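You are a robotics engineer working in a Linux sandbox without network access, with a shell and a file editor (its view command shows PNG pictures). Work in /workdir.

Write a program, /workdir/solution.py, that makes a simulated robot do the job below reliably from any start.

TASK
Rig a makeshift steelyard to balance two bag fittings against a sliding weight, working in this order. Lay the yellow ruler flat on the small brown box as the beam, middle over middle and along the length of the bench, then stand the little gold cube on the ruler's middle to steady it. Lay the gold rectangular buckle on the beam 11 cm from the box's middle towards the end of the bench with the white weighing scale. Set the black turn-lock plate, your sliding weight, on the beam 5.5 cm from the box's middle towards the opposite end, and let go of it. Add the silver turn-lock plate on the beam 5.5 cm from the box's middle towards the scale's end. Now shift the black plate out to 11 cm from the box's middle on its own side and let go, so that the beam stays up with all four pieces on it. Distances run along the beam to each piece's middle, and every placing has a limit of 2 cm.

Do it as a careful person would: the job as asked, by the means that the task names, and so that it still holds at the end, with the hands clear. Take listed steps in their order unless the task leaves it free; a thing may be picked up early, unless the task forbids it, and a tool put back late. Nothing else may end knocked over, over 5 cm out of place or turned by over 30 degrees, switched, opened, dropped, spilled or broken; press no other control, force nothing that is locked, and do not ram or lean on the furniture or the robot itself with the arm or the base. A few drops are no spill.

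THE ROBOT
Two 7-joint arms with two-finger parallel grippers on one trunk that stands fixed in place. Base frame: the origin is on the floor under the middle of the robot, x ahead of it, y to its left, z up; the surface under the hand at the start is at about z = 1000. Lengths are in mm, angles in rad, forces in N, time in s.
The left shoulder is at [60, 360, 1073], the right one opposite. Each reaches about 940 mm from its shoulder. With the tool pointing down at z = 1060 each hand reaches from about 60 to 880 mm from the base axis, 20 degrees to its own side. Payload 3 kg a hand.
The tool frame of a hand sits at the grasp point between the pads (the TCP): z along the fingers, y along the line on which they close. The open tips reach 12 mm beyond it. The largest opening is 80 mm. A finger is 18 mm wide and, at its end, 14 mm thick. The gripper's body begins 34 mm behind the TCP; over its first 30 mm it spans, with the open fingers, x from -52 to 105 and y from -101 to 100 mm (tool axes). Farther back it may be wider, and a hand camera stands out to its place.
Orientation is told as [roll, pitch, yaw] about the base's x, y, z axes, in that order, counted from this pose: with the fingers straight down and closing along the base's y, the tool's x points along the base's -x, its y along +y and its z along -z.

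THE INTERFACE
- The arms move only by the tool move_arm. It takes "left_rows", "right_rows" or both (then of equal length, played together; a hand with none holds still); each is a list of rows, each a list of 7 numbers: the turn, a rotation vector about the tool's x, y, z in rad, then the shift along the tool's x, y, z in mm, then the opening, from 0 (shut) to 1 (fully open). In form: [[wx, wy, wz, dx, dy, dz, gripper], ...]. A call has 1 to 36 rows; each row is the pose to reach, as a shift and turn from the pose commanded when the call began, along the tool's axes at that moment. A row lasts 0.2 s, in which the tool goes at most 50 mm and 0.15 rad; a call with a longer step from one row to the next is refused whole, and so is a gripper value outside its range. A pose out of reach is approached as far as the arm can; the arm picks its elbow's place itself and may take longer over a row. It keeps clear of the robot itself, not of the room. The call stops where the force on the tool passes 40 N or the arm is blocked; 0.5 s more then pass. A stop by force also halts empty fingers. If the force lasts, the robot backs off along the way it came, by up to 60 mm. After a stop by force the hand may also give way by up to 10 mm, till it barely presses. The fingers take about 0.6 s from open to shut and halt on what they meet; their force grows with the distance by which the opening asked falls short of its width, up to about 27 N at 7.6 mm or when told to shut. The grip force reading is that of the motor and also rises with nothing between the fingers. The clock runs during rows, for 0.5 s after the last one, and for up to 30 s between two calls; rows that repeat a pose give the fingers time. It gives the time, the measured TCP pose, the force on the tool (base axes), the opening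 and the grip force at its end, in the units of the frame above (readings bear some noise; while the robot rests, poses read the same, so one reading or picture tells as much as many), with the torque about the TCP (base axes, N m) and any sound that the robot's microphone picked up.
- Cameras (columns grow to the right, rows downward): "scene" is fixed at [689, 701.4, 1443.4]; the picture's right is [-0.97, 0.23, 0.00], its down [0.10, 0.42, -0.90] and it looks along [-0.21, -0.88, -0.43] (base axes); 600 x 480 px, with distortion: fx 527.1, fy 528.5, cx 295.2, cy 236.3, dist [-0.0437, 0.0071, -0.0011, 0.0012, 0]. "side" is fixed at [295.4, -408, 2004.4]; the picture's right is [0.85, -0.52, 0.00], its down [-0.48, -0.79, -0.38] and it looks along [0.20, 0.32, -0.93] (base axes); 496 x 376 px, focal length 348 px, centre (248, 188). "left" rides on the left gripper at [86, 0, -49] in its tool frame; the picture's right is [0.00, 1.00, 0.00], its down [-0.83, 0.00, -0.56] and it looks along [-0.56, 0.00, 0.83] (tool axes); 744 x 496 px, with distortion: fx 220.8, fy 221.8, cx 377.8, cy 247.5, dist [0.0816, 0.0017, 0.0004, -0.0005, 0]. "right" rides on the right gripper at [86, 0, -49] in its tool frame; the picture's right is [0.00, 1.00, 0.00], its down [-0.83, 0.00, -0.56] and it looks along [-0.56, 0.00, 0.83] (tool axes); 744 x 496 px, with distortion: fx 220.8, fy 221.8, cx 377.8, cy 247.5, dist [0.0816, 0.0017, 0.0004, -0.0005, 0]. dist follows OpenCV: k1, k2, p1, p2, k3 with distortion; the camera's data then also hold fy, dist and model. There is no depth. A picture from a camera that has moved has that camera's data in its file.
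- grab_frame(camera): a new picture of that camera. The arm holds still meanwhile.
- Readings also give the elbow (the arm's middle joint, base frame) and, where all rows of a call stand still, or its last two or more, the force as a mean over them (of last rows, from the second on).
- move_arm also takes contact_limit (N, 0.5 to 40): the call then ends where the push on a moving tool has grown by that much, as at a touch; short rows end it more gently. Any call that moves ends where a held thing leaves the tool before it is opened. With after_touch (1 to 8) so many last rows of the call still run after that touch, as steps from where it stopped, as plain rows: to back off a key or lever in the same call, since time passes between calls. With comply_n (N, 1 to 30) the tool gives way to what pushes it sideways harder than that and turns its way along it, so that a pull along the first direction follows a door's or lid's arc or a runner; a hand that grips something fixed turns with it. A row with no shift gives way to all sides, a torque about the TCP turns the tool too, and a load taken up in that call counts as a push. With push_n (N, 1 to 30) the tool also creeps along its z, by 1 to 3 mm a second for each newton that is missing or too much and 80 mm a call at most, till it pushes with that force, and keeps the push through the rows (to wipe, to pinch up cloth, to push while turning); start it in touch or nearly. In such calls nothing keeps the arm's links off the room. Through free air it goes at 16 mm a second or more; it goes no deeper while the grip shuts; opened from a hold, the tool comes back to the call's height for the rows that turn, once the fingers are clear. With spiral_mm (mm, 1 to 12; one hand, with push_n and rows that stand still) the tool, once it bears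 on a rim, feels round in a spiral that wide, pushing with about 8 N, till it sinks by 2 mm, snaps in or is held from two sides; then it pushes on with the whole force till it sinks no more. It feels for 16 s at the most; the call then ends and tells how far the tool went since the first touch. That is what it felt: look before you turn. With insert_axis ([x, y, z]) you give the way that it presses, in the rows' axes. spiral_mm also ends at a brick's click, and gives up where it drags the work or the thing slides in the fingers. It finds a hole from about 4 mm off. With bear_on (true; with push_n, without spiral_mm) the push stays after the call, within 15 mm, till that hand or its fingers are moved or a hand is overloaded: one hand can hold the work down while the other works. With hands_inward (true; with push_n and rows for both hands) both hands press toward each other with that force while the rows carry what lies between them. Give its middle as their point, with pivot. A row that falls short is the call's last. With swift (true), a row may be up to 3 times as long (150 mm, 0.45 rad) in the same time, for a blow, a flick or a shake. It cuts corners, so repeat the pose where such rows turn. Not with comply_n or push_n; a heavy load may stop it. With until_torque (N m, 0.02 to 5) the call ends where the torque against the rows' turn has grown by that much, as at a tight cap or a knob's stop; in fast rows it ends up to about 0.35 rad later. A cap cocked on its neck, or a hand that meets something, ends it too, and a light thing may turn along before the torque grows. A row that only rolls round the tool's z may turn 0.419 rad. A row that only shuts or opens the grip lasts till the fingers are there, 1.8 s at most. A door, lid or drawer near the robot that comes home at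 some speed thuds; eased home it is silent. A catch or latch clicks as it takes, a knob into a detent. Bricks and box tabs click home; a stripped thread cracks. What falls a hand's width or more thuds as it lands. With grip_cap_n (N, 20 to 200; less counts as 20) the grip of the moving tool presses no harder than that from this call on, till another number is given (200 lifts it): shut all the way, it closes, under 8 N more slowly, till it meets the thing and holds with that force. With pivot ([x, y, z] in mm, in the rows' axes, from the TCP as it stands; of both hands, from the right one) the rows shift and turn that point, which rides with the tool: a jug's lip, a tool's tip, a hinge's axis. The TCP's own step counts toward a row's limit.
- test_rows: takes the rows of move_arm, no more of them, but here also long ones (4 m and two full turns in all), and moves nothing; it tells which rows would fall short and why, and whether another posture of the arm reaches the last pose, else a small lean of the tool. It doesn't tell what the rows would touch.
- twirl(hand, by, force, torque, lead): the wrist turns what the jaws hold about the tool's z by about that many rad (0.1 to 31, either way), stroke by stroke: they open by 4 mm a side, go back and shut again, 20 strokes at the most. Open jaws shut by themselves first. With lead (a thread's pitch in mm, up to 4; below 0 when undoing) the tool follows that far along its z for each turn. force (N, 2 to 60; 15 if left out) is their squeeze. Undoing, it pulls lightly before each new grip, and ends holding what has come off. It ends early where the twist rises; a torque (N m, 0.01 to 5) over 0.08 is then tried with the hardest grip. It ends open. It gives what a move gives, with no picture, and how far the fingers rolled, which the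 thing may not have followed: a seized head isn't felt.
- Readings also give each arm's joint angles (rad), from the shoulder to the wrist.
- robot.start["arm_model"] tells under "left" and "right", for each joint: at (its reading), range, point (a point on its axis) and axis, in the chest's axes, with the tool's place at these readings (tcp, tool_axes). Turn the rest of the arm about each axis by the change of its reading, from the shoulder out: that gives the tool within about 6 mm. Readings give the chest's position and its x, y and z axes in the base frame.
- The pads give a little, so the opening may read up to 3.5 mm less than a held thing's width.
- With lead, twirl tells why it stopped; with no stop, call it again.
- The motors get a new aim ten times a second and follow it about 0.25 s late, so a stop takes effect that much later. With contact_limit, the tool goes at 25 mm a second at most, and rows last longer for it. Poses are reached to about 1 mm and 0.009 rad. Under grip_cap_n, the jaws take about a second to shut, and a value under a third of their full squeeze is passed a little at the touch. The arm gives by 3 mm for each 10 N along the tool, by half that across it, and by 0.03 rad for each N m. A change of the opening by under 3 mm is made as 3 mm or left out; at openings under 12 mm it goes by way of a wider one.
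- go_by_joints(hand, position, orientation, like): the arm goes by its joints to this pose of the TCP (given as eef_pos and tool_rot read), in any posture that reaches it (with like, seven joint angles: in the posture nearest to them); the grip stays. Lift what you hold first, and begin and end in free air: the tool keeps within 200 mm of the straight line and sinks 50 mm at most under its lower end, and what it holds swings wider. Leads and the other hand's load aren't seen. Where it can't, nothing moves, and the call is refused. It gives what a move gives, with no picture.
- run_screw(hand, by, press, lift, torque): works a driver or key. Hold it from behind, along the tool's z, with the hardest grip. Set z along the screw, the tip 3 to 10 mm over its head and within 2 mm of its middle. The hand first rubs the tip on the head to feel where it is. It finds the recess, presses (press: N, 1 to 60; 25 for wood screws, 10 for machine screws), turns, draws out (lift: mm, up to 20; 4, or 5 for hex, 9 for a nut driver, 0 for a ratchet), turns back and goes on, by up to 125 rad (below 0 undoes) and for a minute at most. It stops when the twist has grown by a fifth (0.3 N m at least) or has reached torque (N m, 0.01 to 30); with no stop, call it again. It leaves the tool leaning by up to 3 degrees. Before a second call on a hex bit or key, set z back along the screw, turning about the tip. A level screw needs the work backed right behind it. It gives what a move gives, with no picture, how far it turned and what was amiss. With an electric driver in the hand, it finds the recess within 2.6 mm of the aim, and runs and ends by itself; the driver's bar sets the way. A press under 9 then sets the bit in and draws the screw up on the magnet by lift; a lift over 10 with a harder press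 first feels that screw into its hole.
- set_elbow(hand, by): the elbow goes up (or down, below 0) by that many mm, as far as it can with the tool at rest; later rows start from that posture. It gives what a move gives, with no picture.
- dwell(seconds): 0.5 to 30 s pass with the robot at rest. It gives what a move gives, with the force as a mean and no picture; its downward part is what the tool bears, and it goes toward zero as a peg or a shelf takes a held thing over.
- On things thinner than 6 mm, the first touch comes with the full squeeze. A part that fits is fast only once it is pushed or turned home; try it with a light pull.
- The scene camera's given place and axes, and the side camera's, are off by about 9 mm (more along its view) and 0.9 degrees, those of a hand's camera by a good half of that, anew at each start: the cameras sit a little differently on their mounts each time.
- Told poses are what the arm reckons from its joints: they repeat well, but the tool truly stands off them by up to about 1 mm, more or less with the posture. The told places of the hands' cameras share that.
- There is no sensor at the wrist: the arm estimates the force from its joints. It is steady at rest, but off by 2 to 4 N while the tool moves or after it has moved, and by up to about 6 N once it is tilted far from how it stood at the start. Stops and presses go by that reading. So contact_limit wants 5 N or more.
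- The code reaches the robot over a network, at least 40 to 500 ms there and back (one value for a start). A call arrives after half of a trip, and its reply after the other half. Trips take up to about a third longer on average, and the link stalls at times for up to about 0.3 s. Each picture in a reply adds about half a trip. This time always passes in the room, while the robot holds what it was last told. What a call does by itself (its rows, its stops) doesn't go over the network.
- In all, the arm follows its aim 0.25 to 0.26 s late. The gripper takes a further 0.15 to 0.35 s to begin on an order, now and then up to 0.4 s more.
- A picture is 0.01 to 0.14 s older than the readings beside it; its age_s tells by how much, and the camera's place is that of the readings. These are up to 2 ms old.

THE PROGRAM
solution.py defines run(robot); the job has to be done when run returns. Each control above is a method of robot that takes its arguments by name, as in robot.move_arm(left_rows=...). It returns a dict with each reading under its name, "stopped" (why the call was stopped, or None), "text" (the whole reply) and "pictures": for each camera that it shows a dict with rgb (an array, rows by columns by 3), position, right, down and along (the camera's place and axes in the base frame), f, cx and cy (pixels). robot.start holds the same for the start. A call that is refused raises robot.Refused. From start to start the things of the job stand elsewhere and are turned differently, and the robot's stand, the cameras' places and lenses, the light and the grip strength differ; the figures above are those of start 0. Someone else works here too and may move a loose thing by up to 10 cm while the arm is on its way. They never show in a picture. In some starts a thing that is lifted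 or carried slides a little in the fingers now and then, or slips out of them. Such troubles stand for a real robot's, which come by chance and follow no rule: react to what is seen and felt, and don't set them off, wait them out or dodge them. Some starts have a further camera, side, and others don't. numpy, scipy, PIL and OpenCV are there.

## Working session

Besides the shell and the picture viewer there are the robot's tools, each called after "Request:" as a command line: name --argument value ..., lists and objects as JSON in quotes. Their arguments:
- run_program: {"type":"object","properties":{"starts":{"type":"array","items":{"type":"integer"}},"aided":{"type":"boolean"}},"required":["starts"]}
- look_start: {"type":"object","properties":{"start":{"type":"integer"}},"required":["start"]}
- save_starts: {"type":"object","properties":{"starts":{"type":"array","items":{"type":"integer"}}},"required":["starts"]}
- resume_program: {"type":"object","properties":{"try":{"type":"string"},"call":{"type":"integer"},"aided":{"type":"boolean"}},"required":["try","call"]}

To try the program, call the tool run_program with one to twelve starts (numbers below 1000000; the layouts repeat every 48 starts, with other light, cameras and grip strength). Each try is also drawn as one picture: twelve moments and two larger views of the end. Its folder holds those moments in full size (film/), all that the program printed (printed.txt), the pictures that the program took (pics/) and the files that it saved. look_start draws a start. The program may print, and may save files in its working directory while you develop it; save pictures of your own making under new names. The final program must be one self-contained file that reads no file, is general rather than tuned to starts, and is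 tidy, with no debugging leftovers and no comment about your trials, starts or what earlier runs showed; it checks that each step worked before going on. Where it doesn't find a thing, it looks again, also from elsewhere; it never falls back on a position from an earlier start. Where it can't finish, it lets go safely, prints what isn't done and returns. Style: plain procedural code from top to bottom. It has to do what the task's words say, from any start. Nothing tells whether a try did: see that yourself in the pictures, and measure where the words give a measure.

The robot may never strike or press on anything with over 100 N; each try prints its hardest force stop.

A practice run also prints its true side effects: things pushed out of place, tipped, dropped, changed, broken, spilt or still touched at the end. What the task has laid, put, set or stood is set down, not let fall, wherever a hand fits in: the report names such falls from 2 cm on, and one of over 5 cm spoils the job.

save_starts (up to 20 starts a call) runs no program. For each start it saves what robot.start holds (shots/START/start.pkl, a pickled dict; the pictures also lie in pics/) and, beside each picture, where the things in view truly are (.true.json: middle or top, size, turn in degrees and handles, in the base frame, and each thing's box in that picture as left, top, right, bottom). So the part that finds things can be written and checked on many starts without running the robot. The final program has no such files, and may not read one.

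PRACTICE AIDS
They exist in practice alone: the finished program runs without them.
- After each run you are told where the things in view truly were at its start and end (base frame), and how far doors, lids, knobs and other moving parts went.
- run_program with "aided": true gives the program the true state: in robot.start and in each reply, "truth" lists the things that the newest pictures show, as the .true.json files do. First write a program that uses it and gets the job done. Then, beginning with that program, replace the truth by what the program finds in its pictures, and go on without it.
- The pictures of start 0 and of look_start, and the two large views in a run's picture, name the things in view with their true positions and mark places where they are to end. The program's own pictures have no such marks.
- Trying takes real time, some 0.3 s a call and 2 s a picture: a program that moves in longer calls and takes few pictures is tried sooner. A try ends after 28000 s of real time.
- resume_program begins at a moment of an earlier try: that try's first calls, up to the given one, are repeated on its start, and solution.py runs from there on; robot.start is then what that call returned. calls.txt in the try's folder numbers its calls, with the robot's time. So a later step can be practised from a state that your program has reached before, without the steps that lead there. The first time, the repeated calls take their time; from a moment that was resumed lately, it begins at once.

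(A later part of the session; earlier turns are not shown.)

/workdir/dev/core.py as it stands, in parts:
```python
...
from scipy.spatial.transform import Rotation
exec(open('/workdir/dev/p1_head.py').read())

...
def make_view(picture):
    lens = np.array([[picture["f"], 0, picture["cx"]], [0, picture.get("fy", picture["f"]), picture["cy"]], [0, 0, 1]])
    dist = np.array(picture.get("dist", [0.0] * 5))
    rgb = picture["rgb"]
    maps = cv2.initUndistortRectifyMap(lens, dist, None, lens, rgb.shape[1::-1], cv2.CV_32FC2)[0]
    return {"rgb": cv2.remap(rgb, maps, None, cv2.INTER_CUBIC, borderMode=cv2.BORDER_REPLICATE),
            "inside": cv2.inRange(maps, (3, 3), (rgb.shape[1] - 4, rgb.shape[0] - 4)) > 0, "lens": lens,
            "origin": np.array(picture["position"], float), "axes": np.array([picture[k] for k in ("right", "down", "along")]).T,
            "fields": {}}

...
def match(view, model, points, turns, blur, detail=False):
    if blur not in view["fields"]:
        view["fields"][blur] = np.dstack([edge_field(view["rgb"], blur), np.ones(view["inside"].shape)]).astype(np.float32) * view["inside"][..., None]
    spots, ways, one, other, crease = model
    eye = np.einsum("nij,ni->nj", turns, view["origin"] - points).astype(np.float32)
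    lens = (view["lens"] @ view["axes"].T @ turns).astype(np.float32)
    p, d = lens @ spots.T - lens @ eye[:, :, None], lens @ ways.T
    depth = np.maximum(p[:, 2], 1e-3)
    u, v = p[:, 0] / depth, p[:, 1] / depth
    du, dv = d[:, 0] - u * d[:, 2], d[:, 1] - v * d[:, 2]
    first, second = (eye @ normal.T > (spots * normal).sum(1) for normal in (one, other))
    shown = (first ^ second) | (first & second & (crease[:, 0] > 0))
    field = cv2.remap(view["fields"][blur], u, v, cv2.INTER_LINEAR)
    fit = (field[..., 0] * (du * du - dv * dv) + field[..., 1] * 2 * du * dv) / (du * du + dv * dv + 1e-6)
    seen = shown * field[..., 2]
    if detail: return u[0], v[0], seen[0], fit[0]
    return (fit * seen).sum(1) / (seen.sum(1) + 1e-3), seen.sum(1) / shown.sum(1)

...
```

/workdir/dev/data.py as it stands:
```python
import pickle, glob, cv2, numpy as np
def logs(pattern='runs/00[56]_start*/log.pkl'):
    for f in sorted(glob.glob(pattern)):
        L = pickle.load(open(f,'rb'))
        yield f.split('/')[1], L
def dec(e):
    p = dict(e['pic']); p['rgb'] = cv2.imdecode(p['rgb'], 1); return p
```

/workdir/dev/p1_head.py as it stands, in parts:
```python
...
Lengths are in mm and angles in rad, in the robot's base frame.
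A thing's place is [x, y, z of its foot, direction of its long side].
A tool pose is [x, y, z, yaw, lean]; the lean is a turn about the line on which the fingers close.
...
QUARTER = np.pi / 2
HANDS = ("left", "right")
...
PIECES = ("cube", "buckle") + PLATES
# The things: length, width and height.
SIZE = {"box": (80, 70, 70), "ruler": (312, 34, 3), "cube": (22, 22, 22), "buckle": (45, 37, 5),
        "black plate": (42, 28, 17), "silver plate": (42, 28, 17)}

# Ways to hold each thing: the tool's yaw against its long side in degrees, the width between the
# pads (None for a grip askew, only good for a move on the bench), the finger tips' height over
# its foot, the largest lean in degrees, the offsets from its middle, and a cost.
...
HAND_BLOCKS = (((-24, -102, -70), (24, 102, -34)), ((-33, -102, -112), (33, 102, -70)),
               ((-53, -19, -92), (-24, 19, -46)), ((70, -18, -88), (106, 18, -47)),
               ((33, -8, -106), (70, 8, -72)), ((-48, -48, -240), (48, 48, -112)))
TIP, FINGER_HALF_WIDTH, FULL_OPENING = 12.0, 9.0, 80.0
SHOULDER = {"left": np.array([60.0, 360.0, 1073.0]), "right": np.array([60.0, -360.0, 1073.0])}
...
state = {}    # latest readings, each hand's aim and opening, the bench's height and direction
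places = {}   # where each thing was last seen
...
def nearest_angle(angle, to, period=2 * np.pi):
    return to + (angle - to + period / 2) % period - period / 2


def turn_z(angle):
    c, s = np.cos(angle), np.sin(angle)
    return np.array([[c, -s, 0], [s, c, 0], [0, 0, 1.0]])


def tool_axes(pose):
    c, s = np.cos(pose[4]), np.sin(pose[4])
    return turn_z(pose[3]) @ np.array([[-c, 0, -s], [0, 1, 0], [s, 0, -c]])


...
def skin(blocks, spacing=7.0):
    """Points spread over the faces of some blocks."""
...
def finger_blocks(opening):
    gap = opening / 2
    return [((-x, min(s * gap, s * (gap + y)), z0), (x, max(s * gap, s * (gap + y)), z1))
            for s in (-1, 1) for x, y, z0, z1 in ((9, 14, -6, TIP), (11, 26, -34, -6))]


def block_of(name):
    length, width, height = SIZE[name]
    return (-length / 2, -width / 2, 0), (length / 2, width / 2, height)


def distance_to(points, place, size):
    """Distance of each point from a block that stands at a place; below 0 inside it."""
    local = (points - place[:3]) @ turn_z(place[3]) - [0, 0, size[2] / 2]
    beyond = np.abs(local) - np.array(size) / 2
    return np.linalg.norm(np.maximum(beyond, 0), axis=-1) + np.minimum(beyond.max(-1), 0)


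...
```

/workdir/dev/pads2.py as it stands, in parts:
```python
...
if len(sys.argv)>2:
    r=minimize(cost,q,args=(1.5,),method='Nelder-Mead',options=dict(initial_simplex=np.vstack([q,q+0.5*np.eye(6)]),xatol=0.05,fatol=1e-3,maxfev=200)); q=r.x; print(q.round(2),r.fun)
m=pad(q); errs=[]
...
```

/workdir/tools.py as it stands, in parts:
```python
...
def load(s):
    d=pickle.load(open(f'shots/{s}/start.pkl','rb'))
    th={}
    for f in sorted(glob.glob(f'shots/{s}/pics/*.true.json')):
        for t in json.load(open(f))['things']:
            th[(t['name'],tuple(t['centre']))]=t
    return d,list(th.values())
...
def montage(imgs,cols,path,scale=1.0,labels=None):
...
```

```bash
cd /workdir && cp dev/p1_head.py dev/old_p1_head.py && cp dev/p3_plan.py dev/old_p3_plan.py && cp dev/p4_move.py dev/old_p4_move.py && sed -i 's#dev/p1_head.py#dev/old_p1_head.py#' dev/core.py && python - <<'EOF'
s=open('/workdir/dev/p1_head.py').read()
s=s.replace("A thing's place is [x, y, z of its foot, direction of its long side].","A thing's place is [x, y, z, yaw, pitch, roll] of the middle of its foot; yaw follows its long side.")
s=s.replace('''
# Ways to hold''','''
# Their shapes as blocks (lowest and highest corner), where one block is not enough.
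PLATE_SHAPE = (((-21, -14, 0), (21, 14, 3)), ((-10, -2.7, 8), (10, 2.7, 17)))
SHAPE = {"black plate": PLATE_SHAPE, "silver plate": PLATE_SHAPE,
         "buckle": (((-18, 14.3, 1.5), (18, 18.3, 3.5)), ((-18, -18.3, 1.5), (18, -14.3, 3.5)),
                    ((18.3, -14, 1.5), (22.3, 14, 3.5)), ((-22.3, -14, 1.5), (-18.3, 14, 3.5)))}

# Their colours as bounds on yellowness, log(G G / R B) less the bench's, and redness, log(R / G).
GOLD, COLOURLESS = ((0.17, 0.05), (9, 9)), ((-0.2, -0.2), (0.15, 0.14))
TINT = {"bench": ((-0.1, 0.12), (0.07, 0.6)), "box": ((0.05, 0.0), (0.35, 0.45)),
        "ruler": ((0.15, -0.1), (9, 0.22)), "cube": GOLD, "buckle": GOLD,
        "black plate": COLOURLESS, "silver plate": COLOURLESS}

# Ways to hold''')
s=s.replace('''TIP, FINGER''','''PADS = (((-8.7, 40.2, -6), (8.5, 49.5, 9.2)), ((-8.7, -49.5, -6), (8.5, -40.2, 9.2)))  # dark, when open
TIP, FINGER''')
s=s.replace('''def tool_axes(pose):''','''def axes_of(place):
    return Rotation.from_euler("ZYX", place[..., 3:]).as_matrix()


def tool_axes(pose):''')
s=s.replace('''def distance_to(''','''def shape_of(name):
    return np.array(SHAPE.get(name, [block_of(name)]), float)


def distance_to(''')
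s=s.replace("@ turn_z(place[3]) - [0, 0, size[2] / 2]","@ axes_of(place) - [0, 0, size[2] / 2]")
open('/workdir/dev/p1_head.py','w').write(s)
EOF
cat > dev/p2_vision.py <<'EOF'


# ---------------------------------------------------------------- seeing

def view_of(picture, origin, axes):
    """A picture freed of its lens's distortion, with the place and axes of its camera."""
    lens = np.array([[picture["f"], 0, picture["cx"]], [0, picture.get("fy", picture["f"]), picture["cy"]], [0, 0, 1]])
    rows, columns = picture["rgb"].shape[:2]
    source = cv2.initUndistortRectifyMap(lens, np.array(picture.get("dist", [0.0] * 5)), None, lens,
                                         (columns, rows), cv2.CV_32FC2)[0]
    rgb = cv2.remap(picture["rgb"], source, None, cv2.INTER_CUBIC, borderMode=cv2.BORDER_REPLICATE)
    inside = cv2.inRange(source, (3, 3), (columns - 4, rows - 4)) > 0
    return {"rgb": rgb.astype(np.float32), "lens": lens, "origin": origin, "axes": axes,
            "depth": np.where(inside, 5000, 0).astype(np.float32), "edges": {}}


def at_points(view, image, points):
    """An image's values where some points show in a view, and the points' depths."""
    spots = (points - view["origin"]) @ view["axes"] @ view["lens"].T
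    depth = np.maximum(spots[..., 2], 1)
    column, row = (np.clip(spots[..., i] / depth, 0, image.shape[1 - i] - 1).round().astype(int) for i in (0, 1))
    return image[row, column], depth


def in_sight(view, points):
    nearest, depth = at_points(view, view["depth"], points)
    return nearest > depth - 2


def with_solids(view, solids):
    """The view, knowing how far it sees past some solids, each an origin, axes and blocks."""
    rows, columns = view["depth"].shape
    column, row = np.meshgrid(np.arange(0.5, columns, 2), np.arange(0.5, rows, 2))
    rays = np.tensordot(view["axes"] @ np.linalg.inv(view["lens"]), [column, row, np.ones_like(row)], 1)
    depth = np.full(row.shape, 5000, np.float32)
    for origin, axes, blocks in solids:
        eye, local = (view["origin"] - origin) @ axes, np.tensordot(axes.T, rays, 1).astype(np.float32) + 1e-9
        for low, high in blocks:
            one, other = (np.float32(corner - eye)[:, None, None] / local for corner in (low, high))
            enter, leave = np.minimum(one, other).max(0), np.maximum(one, other).min(0)
            depth = np.where((enter > 0) & (enter < leave), np.minimum(depth, enter), depth)
    depth = cv2.resize(depth, (columns, rows), interpolation=cv2.INTER_NEAREST)
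    return dict(view, depth=np.minimum(view["depth"], depth))


def with_colours(view):
    """The view with each pixel's yellowness, against that of the bench, and its redness."""
    red, green, blue = np.log(cv2.GaussianBlur(view["rgb"], (0, 0), 1) + 8).transpose(2, 0, 1)
    yellowness, redness = 2 * green - red - blue, red - green
    wood = (redness > 0.15) & (np.abs(yellowness) < 0.15)
    return dict(view, colours=np.dstack([yellowness - (np.median(yellowness[wood]) if wood.any() else 0), redness]))


def tinted(view, name):
    return cv2.inRange(view["colours"], *TINT[name]) // 255


def edge_field(view, blur):
    """Each pixel's edge as a vector of twice its angle, about 1 long on the ridge of a clear edge."""
    if blur not in view["edges"]:
        smooth = cv2.GaussianBlur(view["rgb"], (0, 0), blur)
        dx, dy = (cv2.Sobel(smooth, -1, *order, scale=blur / 8) for order in ((1, 0), (0, 1)))
        xx, yy, xy = (cv2.transform(a * b, np.ones((1, 3))) for a, b in ((dx, dx), (dy, dy), (dx, dy)))
        reach = 2 * int(blur + 1) + 1
        ridge = cv2.dilate(xx + yy, np.ones((reach, reach), np.uint8)) + 20
        view["edges"][blur] = np.dstack([(yy - xx) / ridge, -2 * xy / ridge])
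    return view["edges"][blur]


def edge_model(blocks, spacing, most):
    """Points on the edges of blocks, their directions, the normals of the two faces that meet at each,
    and whether the edge also shows as a crease between them."""
    rows = []
    for (low, high), axis, *sides in itertools.product(np.array(blocks, float), range(3), (-1, 1), (-1, 1)):
        size = high - low
        along, one, other = np.roll(np.eye(3), -axis, 0) * np.c_[[1, *sides]]
        count = int(min(size[axis] / spacing, most))
        for part in (np.arange(count) + 0.5) / count - 0.5 if count > 1 else ():
            rows.append([low + size * (0.5 + part * along + (one + other) / 2), along, one, other,
                         [size.min() > 20] * 3])
    return np.array(rows, np.float32).transpose(1, 0, 2)


def edge_match(view, model, trials, blur):
    """How well a model's edges lie on the picture's at each trial place, and the share of them in sight."""
    points, ways, one, other, creases = model
    turns = axes_of(trials)
    eye = np.einsum("nij,ni->nj", turns, view["origin"] - trials[:, :3]).astype(np.float32)
    lens = (view["lens"] @ view["axes"].T @ turns).astype(np.float32)
    spot, way = lens @ points.T - lens @ eye[:, :, None], lens @ ways.T
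    depth = np.maximum(spot[:, 2], 3)
    u, v = spot[:, 0] / depth, spot[:, 1] / depth
    du, dv = way[:, 0] - u * way[:, 2], way[:, 1] - v * way[:, 2]
    first, second = (eye @ normals.T > (points * normals).sum(1) for normals in (one, other))
    shown = (first ^ second) | (first & second & (creases[:, 0] > 0))
    seen = shown & (cv2.remap(view["depth"], u, v, cv2.INTER_NEAREST) > depth - 2)
    field = cv2.remap(edge_field(view, blur), u, v, cv2.INTER_LINEAR)
    agreement = (field[..., 0] * (du * du - dv * dv) + field[..., 1] * 2 * du * dv) / (du * du + dv * dv + 1e-6)
    return (agreement * seen).sum(1) / (0.8 * seen.sum(1) + 0.2 * shown.sum(1)), seen.sum(1) / shown.sum(1)


NUDGES = np.vstack([np.zeros(6), np.random.RandomState(0).uniform(-1, 1, (100, 6)),
                    np.kron(np.linspace(-2.5, 2.5, 12)[:, None], np.eye(6))])


def refine(view, model, place, spread, blurs):
    """Nudge a place, by less and less, till the model fits best. Gives the place, fit and share in sight."""
    for blur in blurs:
        nudges = NUDGES * spread
        trials = place + np.c_[nudges[:, :3] @ turn_z(place[3]).T, nudges[:, 3:]]
        fit, seen = edge_match(view, model, trials, blur)
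        best = np.argmax(fit)
        place, spread = trials[best], np.multiply(spread, 0.65)
    return place, fit[best], seen[best]


def calibrate(picture, tool_origin, tool_turn):
    """Where a hand's camera truly sits in the tool's frame, going by the open pads, and how well they fit."""
    origin = (picture["position"] - tool_origin) @ tool_turn
    axes = tool_turn.T @ np.array([picture[key] for key in ("right", "down", "along")]).T
    view, model = view_of(dict(picture, rgb=np.minimum(picture["rgb"], 100)), origin, axes), edge_model(PADS, 1, 16)
    rough = refine(view, model, np.zeros(6), [12, 12, 12, 0, 0, 0], (6, 6, 3, 3))[0]
    pads, fit, _ = refine(view, model, rough, [3, 3, 3, 0.02, 0, 0], (3, 2, 2, 1, 1, 1, 1))
    return fit, (origin - pads[:3]) @ axes_of(pads), axes_of(pads).T @ axes


def rests_of(name):
    """How a thing may lie, as its height over the bench, its pitch and its roll."""
    top = SIZE["box"][2]
    if name == "box":
        return [(0, 0, 0)]
    if name == "ruler":
        return [(0, 0, 0), (top, 0, 0)]
    return [(0, 0, 0), (top, 0, 0), (top + SIZE["ruler"][2], 0, 0)]


def is_borne(name, points):
    """Whether there is a known surface under each of some points."""
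    borne = (points[:, 2] < state["bench"] + 66) & on_map("top", points)
    for other in {"box", "ruler"} & places.keys() - {name}:
        above = points[:, 2] - places[other][2] - SIZE[other][2]
        borne |= (distance_to(points, places[other], SIZE[other]) < 6) & (np.abs(above) < 2)
    return borne


def trial_places(view, name, near, radius, step):
    """Places around a point, in every turn, at which the picture has a thing's colour."""
    length, width, height = SIZE[name]
    ticks = np.arange(-radius, radius + 1, step)
    around = np.stack(np.meshgrid(ticks, ticks, [0]), -1).reshape(-1, 3)
    around = around[np.linalg.norm(around, axis=1) <= radius]
    coloured = cv2.blur(tinted(view, name).astype(np.float32), (9, 9))
    trials = []
    for level, pitch, roll in rests_of(name):
        points = around + [near[0], near[1], state["bench"] + level]
        middles = points + [0, 0, height / 2]
        points = points[(at_points(view, coloured, middles)[0] > 0.1) & in_sight(view, middles)]
        points = points[is_borne(name, points)]
        period = QUARTER if length == width else np.pi
        for yaw in np.linspace(0, period, int(period * length / 2 / step) + 2)[1:]:
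            trials.append(np.c_[points, np.tile([yaw, pitch, roll], (len(points), 1))])
    return np.vstack(trials)


def face_points(view, name, place):
    """Points on a thing that the view sees, unless the thing itself is in the way."""
    points = skin(shape_of(name) + [[1, 1, 0], [-1, -1, 0]], SIZE[name][1] / 10) @ axes_of(place).T + place[:3]
    return points[in_sight(view, points)]


def sightings(view, name, near, radius):
    """Where a thing seems to be in a view, within a radius of a point: (fit, place), the best first."""
    length, width, _ = SIZE[name]
    view = with_solids(view, [(place[:3], axes_of(place), shape_of(other) + [[-2, -2, 0], [2, 2, 0]])
                              for other, place in places.items() if other != name])
    step = 2.5 if name in PIECES else 5
    per_mm = view["lens"][0, 0] / min(np.linalg.norm(near[:3] - view["origin"]), 250)
    blur = float(np.clip(round(0.6 * step * per_mm), 2, 5))
    trials = trial_places(view, name, near, radius, step)
    rough, fine = edge_model(shape_of(name), 5, 8), edge_model(shape_of(name), 1.5, 24)
    fits = np.hstack([[]] + [edge_match(view, rough, trials[i:i + 2000], blur)[0] for i in range(0, len(trials), 2000)])
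    found = []
    for _ in range(6):
        if fits.max(initial=0) < 0.15:
            break
        place = trials[np.argmax(fits)]
        fits[np.linalg.norm(trials[:, :3] - place[:3], axis=1) < width / 3] = 0
        spread = [max(step, length / 20), step, 0, 3 * step / length, 0, 0]
        place, fit, seen = refine(view, fine, place, spread, (blur, 2, 1.3, 0.8, 0.8, 0.8))
        share = at_points(view, tinted(view, name), face_points(view, name, place))[0]
        found.append((fit, place, seen, share.mean() if len(share) else 0))
    return sorted(found, key=lambda entry: -entry[0])
EOF
cat > dev/vt.py <<'EOF'
import sys, time; sys.path.insert(0,'dev')
from data import *; from tools import *
for f in ('p1_head','p2_vision'): exec(open(f'/workdir/dev/{f}.py').read())
state['bench']=1000.
def on_map(kind,P):
    b=state['b0']; return (P[:,0]>b[0]-235)&(P[:,0]<b[0]+300)&(P[:,1]<b[1]+510)&(P[:,1]>b[1]-695)
def P6(t): return np.r_[t[:4],0,0]
def hand_view(e,mount):
    v=view_of(dec(e),e['pose'][:3]+e['axes']@mount[1],e['axes']@mount[2])
    bl=np.array(finger_blocks(e['width'])+[HAND_BLOCKS[0]],float)+[[-1.5]*3,[1.5,1.5,-1]]
    return with_colours(with_solids(v,[(e['pose'][:3],e['axes'],bl)]))
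def mounts(L):
    return {h:max((calibrate(dec(e),e['pose'][:3],e['axes']) for e in L if e['hand']==h and e['tag']=='survey'),key=lambda m:m[0]) for h in HANDS}
def err(n,p,t):
    return np.r_[(p[:3]-t[:3])@turn_z(t[3]),np.degrees(nearest_angle(p[3]-t[3],0,QUARTER if n=='cube' else np.pi))]
def draw(v,items,crop=None):
    im=np.clip(v['rgb'],0,255).astype(np.uint8).copy(); im=cv2.resize(im,None,fx=2,fy=2,interpolation=cv2.INTER_CUBIC)
    for n,p,c in items:
        P=edge_model(shape_of(n),1.5,60)[0]@axes_of(p).T+p[:3]; q=(P-v['origin'])@v['axes']@v['lens'].T; q=q[q[:,2]>5]; q=q[:,:2]/q[:,2:]
        for x,y in q: 
            x,y=int(2*x+1),int(2*y+1)
            if 0<=x<im.shape[1] and 0<=y<im.shape[0]: im[y,x]=c
    if crop is not None:
        q=(crop[:3]-v['origin'])@v['axes']@v['lens'].T; x,y=(2*q[:2]/q[2]).astype(int); x=np.clip(x,150,im.shape[1]-150); y=np.clip(y,150,im.shape[0]-150); im=im[y-150:y+150,x-150:x+150]
    return im
EOF
cat > dev/t1.py <<'EOF'
exec(open('dev/vt.py').read())
res=[]; t0=time.time()
for k,(run,L) in enumerate(logs()):
    if k%2!=int(sys.argv[1]): continue
    M=mounts(L); state['b0']=L[0]['truth']['box']
    for i,e in enumerate(L):
        if e['tag'] not in ('survey','hover','down','after','final','held'): continue
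        v=hand_view(e,M[e['hand']]); T=e['truth']
        names=list(T) if e['tag'] in('survey','final') else ['box','ruler'][:1+(e['name']!='ruler')] if e['tag']=='held' else [e['name']]
        for n in names:
            if n not in T or T[n][4]>2 or np.linalg.norm(T[n][:2]-v['origin'][:2])>330: continue
            places.clear()
            if e['tag']!='survey': places.update({k:P6(t) for k,t in T.items()})
            t1=time.time(); F=sightings(v,n,T[n],110 if e['tag']!='down' else 30)
            res.append(dict(run=run,i=i,tag=e['tag'],name=n,time=time.time()-t1,F=[(f,err(n,p,T[n]),s,c,p) for f,p,s,c in F],dist=np.linalg.norm(T[n][:3]-v['origin']),raised=T[n][2]>1030))
pickle.dump(res,open(f'dev/t1_{sys.argv[1]}.pkl','wb')); print(time.time()-t0)
EOF
cat > dev/t1r.py <<'EOF'
exec(open('dev/vt.py').read())
res=sum([pickle.load(open(f'dev/t1_{k}.pkl','rb')) for k in (0,1)],[])
np.set_printoptions(precision=2,suppress=True,linewidth=200)
good=lambda f: np.linalg.norm(f[1][:2])<6 and abs(f[1][3])<10 and abs(f[1][2])<5
for n in SIZE:
  for tag in ('survey','hover','down','held','after','final'):
    R=[r for r in res if r['name']==n and r['tag']==tag]
    if not R: continue
    G=[r['F'][0] for r in R if r['F'] and good(r['F'][0])]
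    far=[max([f[0] for f in r['F'] if np.linalg.norm(f[1][:2])>(15 if n!='ruler' else 40) and f[3]>0.25],default=0) for r in R]
    if not G: print(n,tag,len(R),'none'); continue
    E=np.array([g[1] for g in G])
    print('%-12s %-6s %3d/%3d'%(n,tag,len(G),len(R)),'fit',np.percentile([g[0] for g in G],[0,10,50]),'false',np.percentile(far,[50,90,100]),'seen %.2f'%min(g[2] for g in G),'tint',np.percentile([g[3] for g in G],[0,10]),'rms',np.sqrt((E**2).mean(0))[[0,1,3]],'t %.2f'%np.mean([r['time'] for r in R]))
EOF
export OMP_NUM_THREADS=1 OPENBLAS_NUM_THREADS=1; (python dev/t1.py 0 & python dev/t1.py 1; wait); python dev/t1r.py
```

```text
80.48185729980469
94.40795993804932
box          survey  20/ 20 fit [0.59 0.6  0.66] false [0.24 0.32 0.36] seen 0.82 tint [0.76 0.9 ] rms [2.2  1.41 0.8 ] t 0.24
box          held    17/ 77 fit [0.5  0.51 0.58] false [0.  0.3 0.5] seen 0.58 tint [0.89 0.95] rms [1.18 1.35 0.78] t 0.15
box          final   12/ 12 fit [0.6  0.63 0.65] false [0.21 0.24 0.3 ] seen 0.77 tint [0.87 0.87] rms [1.1  0.96 0.41] t 0.15
ruler        survey  24/ 26 fit [0.61 0.67 0.75] false [0.32 0.42 0.51] seen 0.66 tint [0.53 0.78] rms [1.78 1.99 0.37] t 0.35
ruler        hover   17/ 19 fit [0.63 0.76 0.8 ] false [0.   0.46 0.5 ] seen 0.67 tint [0.79 0.8 ] rms [3.2  0.45 0.48] t 0.37
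ruler        down     7/ 17 fit [0.68 0.71 0.74] false [0.   0.53 0.59] seen 0.65 tint [0.93 0.94] rms [2.83 0.31 0.21] t 0.22
ruler        held    27/ 59 fit [0.36 0.5  0.6 ] false [0.24 0.51 0.6 ] seen 0.17 tint [0.79 0.83] rms [1.64 0.95 0.65] t 0.23
ruler        after   12/ 16 fit [0.66 0.71 0.74] false [0.   0.34 0.47] seen 0.67 tint [0.85 0.86] rms [2.66 0.35 0.45] t 0.33
ruler        final    8/ 12 fit [0.55 0.57 0.61] false [0.53 0.55 0.57] seen 0.82 tint [0.99 0.99] rms [2.   0.86 0.47] t 0.24
cube         survey  24/ 25 fit [0.3  0.45 0.53] false [0.16 0.33 0.42] seen 0.68 tint [0.09 0.21] rms [2.22 2.   2.64] t 0.08
cube         hover   20/ 20 fit [0.55 0.56 0.62] false [0.25 0.29 0.3 ] seen 0.32 tint [0.43 0.7 ] rms [0.61 0.48 0.88] t 0.13
cube         down     6/  7 fit [0.53 0.53 0.57] false [0.22 0.24 0.25] seen 1.00 tint [0.98 0.98] rms [0.39 1.93 0.85] t 0.13
cube         after   18/ 18 fit [0.5  0.54 0.61] false [0.29 0.38 0.42] seen 0.84 tint [0.63 0.76] rms [1.21 1.84 1.07] t 0.16
cube         final   12/ 12 fit [0.61 0.64 0.67] false [0.45 0.48 0.49] seen 0.84 tint [1. 1.] rms [0.95 2.03 0.66] t 0.13
buckle       survey  19/ 28 fit [0.4  0.43 0.48] false [0.   0.29 0.38] seen 1.00 tint [0.29 0.38] rms [2.62 1.79 0.78] t 0.18
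buckle       hover   19/ 19 fit [0.46 0.46 0.55] false [0.18 0.26 0.28] seen 1.00 tint [0.58 0.66] rms [1.86 1.4  0.92] t 0.23
buckle       down    17/ 18 fit [0.36 0.42 0.46] false [0.23 0.28 0.34] seen 1.00 tint [0.76 0.88] rms [2.34 1.71 1.59] t 0.24
buckle       after   18/ 18 fit [0.4  0.41 0.46] false [0.32 0.38 0.39] seen 1.00 tint [0.7  0.77] rms [1.95 1.65 1.13] t 0.37
buckle       final   12/ 12 fit [0.39 0.45 0.48] false [0.34 0.37 0.4 ] seen 1.00 tint [0.92 0.93] rms [1.57 2.88 0.73] t 0.32
black plate  survey  25/ 27 fit [0.49 0.51 0.55] false [0.18 0.24 0.29] seen 1.00 tint [0.61 0.66] rms [2.6  2.24 0.79] t 0.35
black plate  hover   27/ 27 fit [0.42 0.51 0.57] false [0.28 0.44 0.46] seen 0.85 tint [0.73 0.79] rms [1.13 0.87 0.55] t 0.30
black plate  down     3/  7 fit [0.36 0.37 0.4 ] false [0.19 0.33 0.33] seen 0.75 tint [0.83 0.84] rms [2.35 0.56 1.15] t 0.21
black plate  after   26/ 26 fit [0.38 0.48 0.55] false [0.33 0.38 0.46] seen 1.00 tint [0.7  0.71] rms [1.34 0.51 0.53] t 0.31
black plate  final   12/ 12 fit [0.43 0.45 0.5 ] false [0.3  0.33 0.35] seen 1.00 tint [0.21 0.46] rms [1.78 1.85 1.54] t 0.25
silver plate survey  32/ 37 fit [0.32 0.35 0.44] false [0.22 0.29 0.34] seen 0.33 tint [0.66 0.98] rms [2.21 2.1  1.26] t 0.35
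silver plate hover   12/ 12 fit [0.4  0.41 0.46] false [0.27 0.31 0.31] seen 1.00 tint [0.91 0.92] rms [1.09 1.05 0.76] t 0.35
silver plate after    9/ 12 fit [0.39 0.42 0.48] false [0.38 0.46 0.51] seen 0.85 tint [0.85 0.9 ] rms [3.24 1.12 0.97] t 0.31
silver plate final   12/ 12 fit [0.42 0.44 0.51] false [0.33 0.36 0.36] seen 1.00 tint [0.79 0.82] rms [1.18 1.21 0.87] t 0.37
```

```bash
cd /workdir && cat > dev/t1f.py <<'EOF'
exec(open('dev/vt.py').read())
res=sum([pickle.load(open(f'dev/t1_{k}.pkl','rb')) for k in (0,1)],[])
np.set_printoptions(precision=1,suppress=True,linewidth=200)
good=lambda f: np.linalg.norm(f[1][:2])<6 and abs(f[1][3])<10 and abs(f[1][2])<5
bad=[r for r in res if not(r['F'] and good(r['F'][0])) and eval(sys.argv[1])][:36]
ims=[];lab=[]
for run,L in logs():
    B=[r for r in bad if r['run']==run]
    if not B: continue
    M=mounts(L)
    for r in B:
        e=L[r['i']]; v=hand_view(e,M[e['hand']]); t=P6(e['truth'][r['name']])
        ims.append(draw(v,[(r['name'],r['F'][0][4],(0,0,255))] if r['F'] else [],t)); lab.append('%s %s %s d%d\n%s'%(run[4:],r['tag'],r['name'],r['dist'],'\n'.join('%.2f %s s%.1f t%.1f'%f[:4] for f in r['F'][:2])))
montage(ims,6,'v/a.png',1,lab)
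EOF
python dev/t1f.py "r['name'] not in ('box','ruler')"
```

```text
(no output)
```

View /workdir/v/a.png

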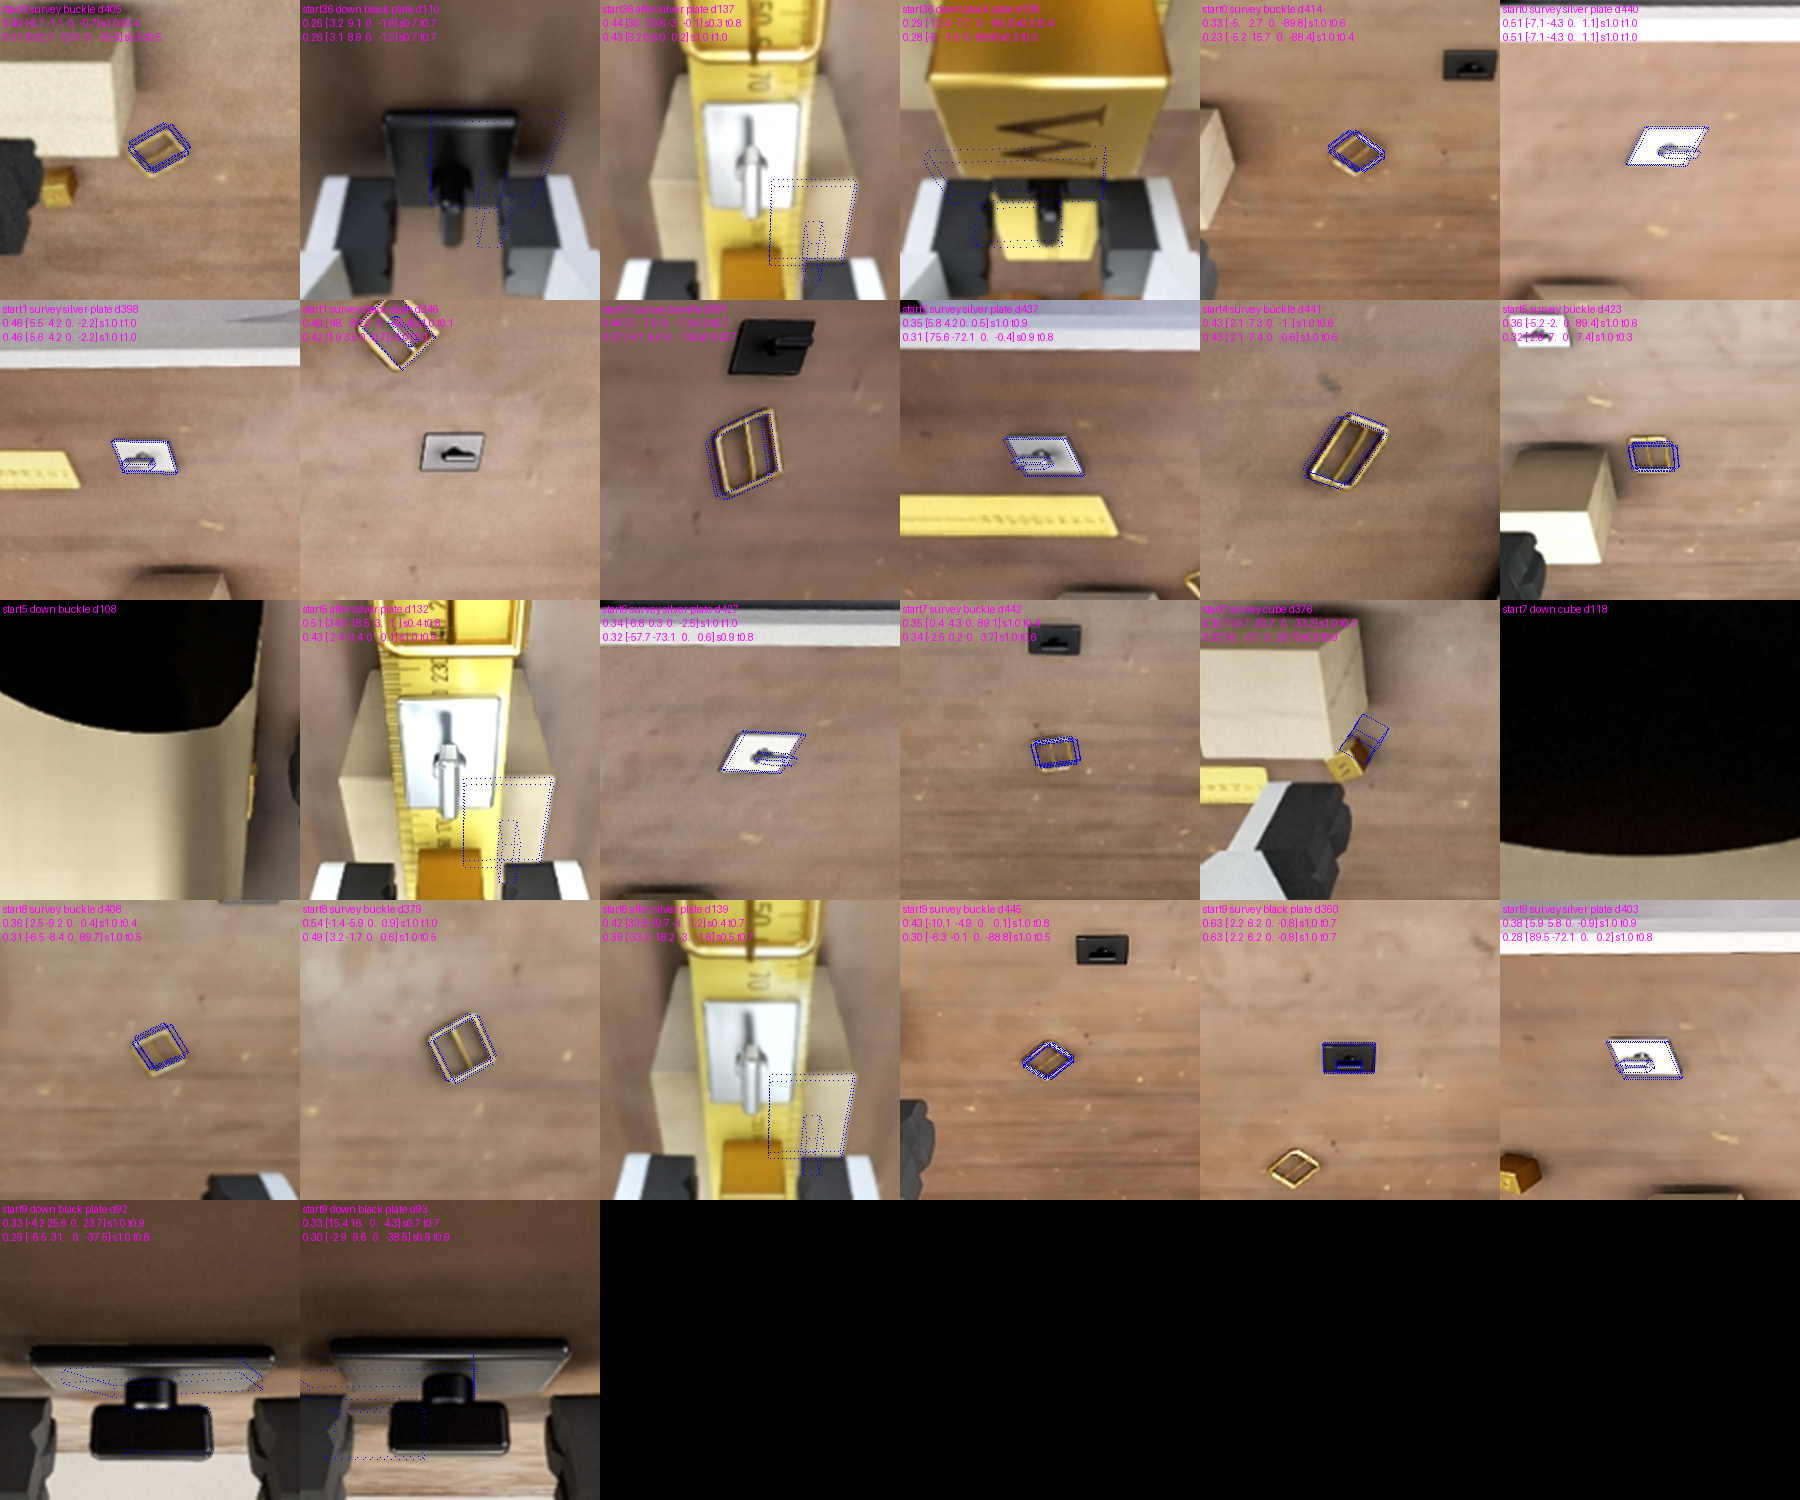

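```bash
cd /workdir && python - <<'EOF'
s=open('/workdir/dev/p2_vision.py').read()
a=s.index("def edge_model"); b=s.index("NUDGES =")
s=s[:a]+'''def edge_model(blocks, count):
    """Points along the edges of some blocks, and for each edge its direction, the normals of the two
    faces that meet there, its weight, and whether it also shows as a crease between those faces."""
    edges = []
    for (low, high), axis, *sides in itertools.product(np.array(blocks, float), range(3), (-1, 1), (-1, 1)):
        size = high - low
        along, one, other = np.roll(np.eye(3), -axis, 0) * np.c_[[1, *sides]]
        parts = (np.arange(count)[:, None] + 0.5) / count - 0.5
        if size[axis] > 6:
            edges.append((low + size * (0.5 + parts * along + (one + other) / 2), along, one, other,
                          min(size[axis], 0.3 * np.ptp(blocks, (0, 1)).max()) ** 0.5 * min(size[axis], 30) ** 0.5, size.min() > 20))
    return [np.array(column, np.float32) for column in zip(*edges)]


def edge_match(view, model, trials, blur):
    """How well a model's edges lie on the picture's at each trial place, and the share of them in sight."""
    points, ways, one, other, weights, creases = model
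    turns = axes_of(trials)
    eye = np.einsum("nij,ni->nj", turns, view["origin"] - trials[:, :3]).astype(np.float32)
    first, second = (eye @ normals.T > (points[:, 0] * normals).sum(1) for normals in (one, other))
    weights = weights * ((first ^ second) | (first & second & (creases > 0)))
    lens = (view["lens"] @ view["axes"].T @ turns).astype(np.float32)
    spot = lens @ points.reshape(-1, 3).T - lens @ eye[:, :, None]
    depth = np.maximum(spot[:, 2], 3)
    u, v = spot[:, 0] / depth, spot[:, 1] / depth
    seen = (cv2.remap(view["depth"], u, v, cv2.INTER_NEAREST) > depth - 2).reshape(-1, *points.shape[:2])
    field = cv2.remap(edge_field(view, blur), u, v, cv2.INTER_LINEAR).reshape(*seen.shape, 2)
    field = (seen[:, :, None].astype(np.float32) @ field)[:, :, 0]
    way, middle = lens @ ways.T, slice(points.shape[1] // 2, None, points.shape[1])
    du, dv = (way[:, i] * spot[:, 2, middle] - spot[:, i, middle] * way[:, 2] for i in (0, 1))
    agreement = (field[..., 0] * (du * du - dv * dv) + field[..., 1] * 2 * du * dv) / (du * du + dv * dv + 1e-6)
    share = seen.mean(2)
    support = np.sqrt(np.maximum(agreement, 0) / points.shape[1] * share)
    share = (weights * share).sum(1) / weights.sum(1)
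    return ((weights * support).sum(1) / weights.sum(1) / (0.8 * share + 0.2)) ** 2, share


'''+s[b:]
s=s.replace("edge_model(PADS, 1, 16)","edge_model(PADS, 12)").replace("edge_model(shape_of(name), 5, 8), edge_model(shape_of(name), 1.5, 24)","edge_model(shape_of(name), 5), edge_model(shape_of(name), 16)")
open('/workdir/dev/p2_vision.py','w').write(s)
s=open('/workdir/dev/vt.py').read()
s=s.replace("edge_model(shape_of(n),1.5,60)[0]@","edge_model(shape_of(n),40)[0].reshape(-1,3)@")
open('/workdir/dev/vt.py','w').write(s)
EOF
cat > dev/shapes.py <<'EOF'
exec(open('dev/vt.py').read())
from scipy.optimize import minimize
np.set_printoptions(precision=2,suppress=True,linewidth=200)
def c(l,w,lo,hi,x=0,y=0): return (x-l/2,y-w/2,lo),(x+l/2,y+w/2,hi)
G={'buckle':(lambda q:[c(33,q[2],q[3],q[4],y=s*q[1]) for s in(-1,1)]+[c(q[2],25,q[3],q[4],x=s*q[0]) for s in(-1,1)]+[c(33,q[5],q[6]-.7,q[6]+.7)],[20.3,16.3,4,1.5,3.5,2.5,3.5]),
   'plate':(lambda q:[c(q[0],q[1],0,q[2]),c(q[3],q[4],q[5],q[6])],[42,28,3,20,5.4,9,17]),
   'cube':(lambda q:[c(q[0],q[0],0,q[1])],[22,22]),'ruler':(lambda q:[c(q[0],q[1],0,q[2])],[312,34,3]),'box':(lambda q:[c(q[0],q[1],0,q[2])],[80,70,70])}
items={k:[] for k in G}
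for run,L in logs():
    M=mounts(L)
    for e in L:
        if e['tag'] not in ('hover','after','final'): continue
        T=e['truth']
        for n in (T if e['tag']=='final' else [e['name']]):
            k='plate' if 'plate' in n else n
            if k not in sys.argv[1:] or T[n][4]>1 or len(items[k])>50: continue
            v=hand_view(e,M[e['hand']])
            v=with_solids(v,[(p[:3],turn_z(p[3]),shape_of(o)+[[-2,-2,0],[2,2,0]]) for o,p in T.items() if o!=n])
            edge_field(v,0.8); edge_field(v,1.3); del v['colours'], v['rgb']
            items[k].append([v,P6(T[n])])
for k in sys.argv[1:]:
    f,q=G[k]; q=np.array(q,float)
    for it in range(3):
        m=edge_model(f(q),16)
        for I in items[k]: I[1]=refine(I[0],m,I[1],[2,2,0,0.02,0,0] if it==0 else [1,1,0,.01,0,0],(1.3,1.3,.8,.8,.8))[0]
        def cost(q):
            m=edge_model(f(q),16); return -np.mean([edge_match(v,m,p[None],0.8)[0][0] for v,p in items[k]])
        c0=cost(q); r=minimize(cost,q,method='Nelder-Mead',options=dict(initial_simplex=np.vstack([q,q+0.6*np.eye(len(q))]),xatol=0.05,fatol=1e-3,maxfev=150)); q=r.x
        print(k,len(items[k]),q,'%.3f -> %.3f'%(c0,r.fun),flush=True)
EOF
export OMP_NUM_THREADS=1 OPENBLAS_NUM_THREADS=1; (python dev/shapes.py buckle box & python dev/shapes.py plate cube ruler; wait)
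```

```text
buckle 49 [20.3  16.27  3.25  1.18  3.68  2.06  3.63] -0.514 -> -0.539
buckle 49 [20.4  16.27  2.97  1.31  3.63  2.01  3.61] -0.563 -> -0.573
buckle 49 [20.4  16.21  2.92  1.63  3.41  2.    3.58] -0.583 -> -0.589
box 12 [79.74 69.78 69.29] -0.631 -> -0.665
box 12 [79.77 69.78 69.17] -0.674 -> -0.674
box 12 [79.76 69.79 69.12] -0.676 -> -0.676
plate 51 [41.91 28.1   2.7  19.11  5.37  9.82 15.62] -0.490 -> -0.560
plate 51 [41.89 28.03  2.59  1.08  5.21  9.39 14.6 ] -0.576 -> -0.635
plate 51 [41.87 27.97  2.51  1.4   5.5   9.46 14.43] -0.646 -> -0.647
cube 50 [21.73 21.79] -0.606 -> -0.623
cube 50 [21.7  21.74] -0.631 -> -0.631
cube 50 [21.7  21.74] -0.632 -> -0.632
ruler 47 [312.92  34.02   2.85] -0.664 -> -0.672
ruler 47 [313.8   34.05   2.7 ] -0.683 -> -0.687
ruler 47 [314.13  34.08   2.63] -0.694 -> -0.694
```

```bash
cd /workdir && python - <<'EOF'
s=open('/workdir/dev/p1_head.py').read()
a=s.index("PLATE_SHAPE ="); b=s.index("# Their colours")
s=s[:a]+'''PLATE_SHAPE = (((-21, -14, 0), (21, 14, 2.6)), ((-9.6, -2.7, 9.5), (9.6, 2.7, 16)))
SHAPE = {"black plate": PLATE_SHAPE, "silver plate": PLATE_SHAPE,
         "buckle": (((-17, 14.8, 1.5), (17, 17.8, 3.5)), ((-17, -17.8, 1.5), (17, -14.8, 3.5)),
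                    ((18.9, -13, 1.5), (21.9, 13, 3.5)), ((-21.9, -13, 1.5), (-18.9, 13, 3.5)),
                    ((-17, -1, 3), (17, 1, 4.3)))}

'''+s[b:]
s=s.replace('"ruler": (312, 34, 3)','"ruler": (313, 34, 3)')
open('/workdir/dev/p1_head.py','w').write(s)
s=open('/workdir/dev/p2_vision.py').read()
s=s.replace("min(size[axis], 0.3 * np.ptp(blocks, (0, 1)).max()) ** 0.5 * min(size[axis], 30) ** 0.5","min(size[axis], 60)")
s=s.replace("if size[axis] > 6:","if size[axis] > 7:")
s=s.replace("(0.8 * share + 0.2)","(0.7 * share + 0.3)")
s=s.replace("> 0.1) & in_sight(view, middles)]","> 0.1) | ~in_sight(view, middles) & (np.linalg.norm(around, axis=1) < 12)]")
open('/workdir/dev/p2_vision.py','w').write(s)
EOF
export OMP_NUM_THREADS=1 OPENBLAS_NUM_THREADS=1; (python dev/t1.py 0 & python dev/t1.py 1; wait); python dev/t1r.py; python dev/t1f.py "r['name'] in ('box','ruler')"
```

```text
77.011479139328
95.09759879112244
box          survey  19/ 20 fit [0.55 0.58 0.64] false [0.17 0.24 0.27] seen 0.89 tint [0.76 0.89] rms [2.44 1.28 0.87] t 0.14
box          held    56/ 77 fit [0.17 0.23 0.4 ] false [0.   0.18 0.31] seen 0.23 tint [0.89 0.97] rms [1.13 0.9  0.66] t 0.13
box          final   12/ 12 fit [0.55 0.56 0.6 ] false [0.   0.14 0.16] seen 0.78 tint [0.86 0.88] rms [1.13 0.91 0.34] t 0.11
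ruler        survey  24/ 26 fit [0.66 0.68 0.79] false [0.36 0.44 0.48] seen 0.68 tint [0.53 0.78] rms [2.06 1.87 0.25] t 0.26
ruler        hover   17/ 19 fit [0.64 0.67 0.71] false [0.   0.48 0.49] seen 0.70 tint [0.79 0.8 ] rms [2.77 0.45 0.42] t 0.27
ruler        down    10/ 17 fit [0.46 0.5  0.63] false [0.   0.19 0.5 ] seen 0.52 tint [0.93 0.94] rms [2.84 0.28 0.5 ] t 0.15
ruler        held    42/ 59 fit [0.23 0.27 0.49] false [0.14 0.36 0.54] seen 0.30 tint [0.72 0.8 ] rms [1.38 1.31 0.62] t 0.33
ruler        after   14/ 16 fit [0.61 0.63 0.65] false [0.   0.   0.43] seen 0.70 tint [0.84 0.86] rms [2.98 0.37 0.39] t 0.39
ruler        final   12/ 12 fit [0.53 0.56 0.61] false [0.28 0.33 0.34] seen 0.78 tint [0.99 0.99] rms [1.98 1.2  0.38] t 0.37
cube         survey  22/ 26 fit [0.24 0.43 0.5 ] false [0.   0.25 0.32] seen 0.69 tint [0.09 0.23] rms [2.2  1.86 3.11] t 0.05
cube         hover   20/ 20 fit [0.29 0.54 0.6 ] false [0.14 0.2  0.23] seen 0.31 tint [0.43 0.7 ] rms [0.59 0.51 0.84] t 0.09
cube         down     6/  7 fit [0.52 0.53 0.55] false [0.   0.13 0.16] seen 1.00 tint [0.98 0.98] rms [0.36 1.9  0.63] t 0.09
cube         after   18/ 18 fit [0.48 0.55 0.6 ] false [0.21 0.29 0.33] seen 0.84 tint [0.59 0.79] rms [0.66 1.24 0.79] t 0.17
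cube         final   12/ 12 fit [0.6  0.61 0.65] false [0.38 0.42 0.45] seen 0.84 tint [1. 1.] rms [0.96 1.1  0.43] t 0.17
buckle       survey  18/ 28 fit [0.45 0.46 0.58] false [0.13 0.3  0.39] seen 1.00 tint [0.32 0.51] rms [2.51 2.46 0.97] t 0.13
buckle       hover   19/ 19 fit [0.57 0.63 0.71] false [0.27 0.32 0.35] seen 1.00 tint [0.5  0.62] rms [0.99 1.09 0.81] t 0.16
buckle       down    17/ 18 fit [0.53 0.55 0.63] false [0.3  0.35 0.39] seen 1.00 tint [0.91 0.94] rms [2.04 1.74 1.02] t 0.17
buckle       after   18/ 18 fit [0.42 0.43 0.54] false [0.26 0.33 0.35] seen 1.00 tint [0.66 0.85] rms [1.27 0.94 0.8 ] t 0.47
buckle       final   11/ 12 fit [0.4  0.42 0.45] false [0.25 0.28 0.29] seen 1.00 tint [0.69 0.85] rms [1.17 2.29 2.41] t 0.51
black plate  survey  23/ 27 fit [0.48 0.52 0.62] false [0.18 0.22 0.31] seen 1.00 tint [0.62 0.71] rms [2.82 2.2  0.87] t 0.28
black plate  hover   27/ 27 fit [0.52 0.55 0.61] false [0.21 0.33 0.48] seen 0.84 tint [0.77 0.85] rms [1.12 0.85 0.65] t 0.37
black plate  down     5/  7 fit [0.31 0.31 0.35] false [0.17 0.27 0.27] seen 0.35 tint [0.52 0.64] rms [4.56 0.44 1.74] t 0.14
black plate  after   26/ 26 fit [0.51 0.57 0.64] false [0.31 0.35 0.37] seen 1.00 tint [0.76 0.78] rms [1.33 0.77 0.53] t 0.43
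black plate  final   12/ 12 fit [0.58 0.59 0.64] false [0.29 0.3  0.3 ] seen 1.00 tint [0.25 0.5 ] rms [1.98 1.72 1.3 ] t 0.32
silver plate survey  32/ 37 fit [0.31 0.39 0.49] false [0.19 0.27 0.34] seen 0.31 tint [0.97 0.98] rms [2.53 1.95 1.74] t 0.27
silver plate hover   12/ 12 fit [0.44 0.45 0.49] false [0.14 0.25 0.29] seen 1.00 tint [0.94 0.96] rms [1.22 0.83 0.7 ] t 0.32
silver plate after    9/ 12 fit [0.43 0.45 0.47] false [0.39 0.52 0.53] seen 1.00 tint [0.94 0.94] rms [1.83 0.9  1.8 ] t 0.51
silver plate final   12/ 12 fit [0.52 0.57 0.62] false [0.3  0.34 0.37] seen 1.00 tint [0.83 0.84] rms [1.19 1.03 0.58] t 0.48
```

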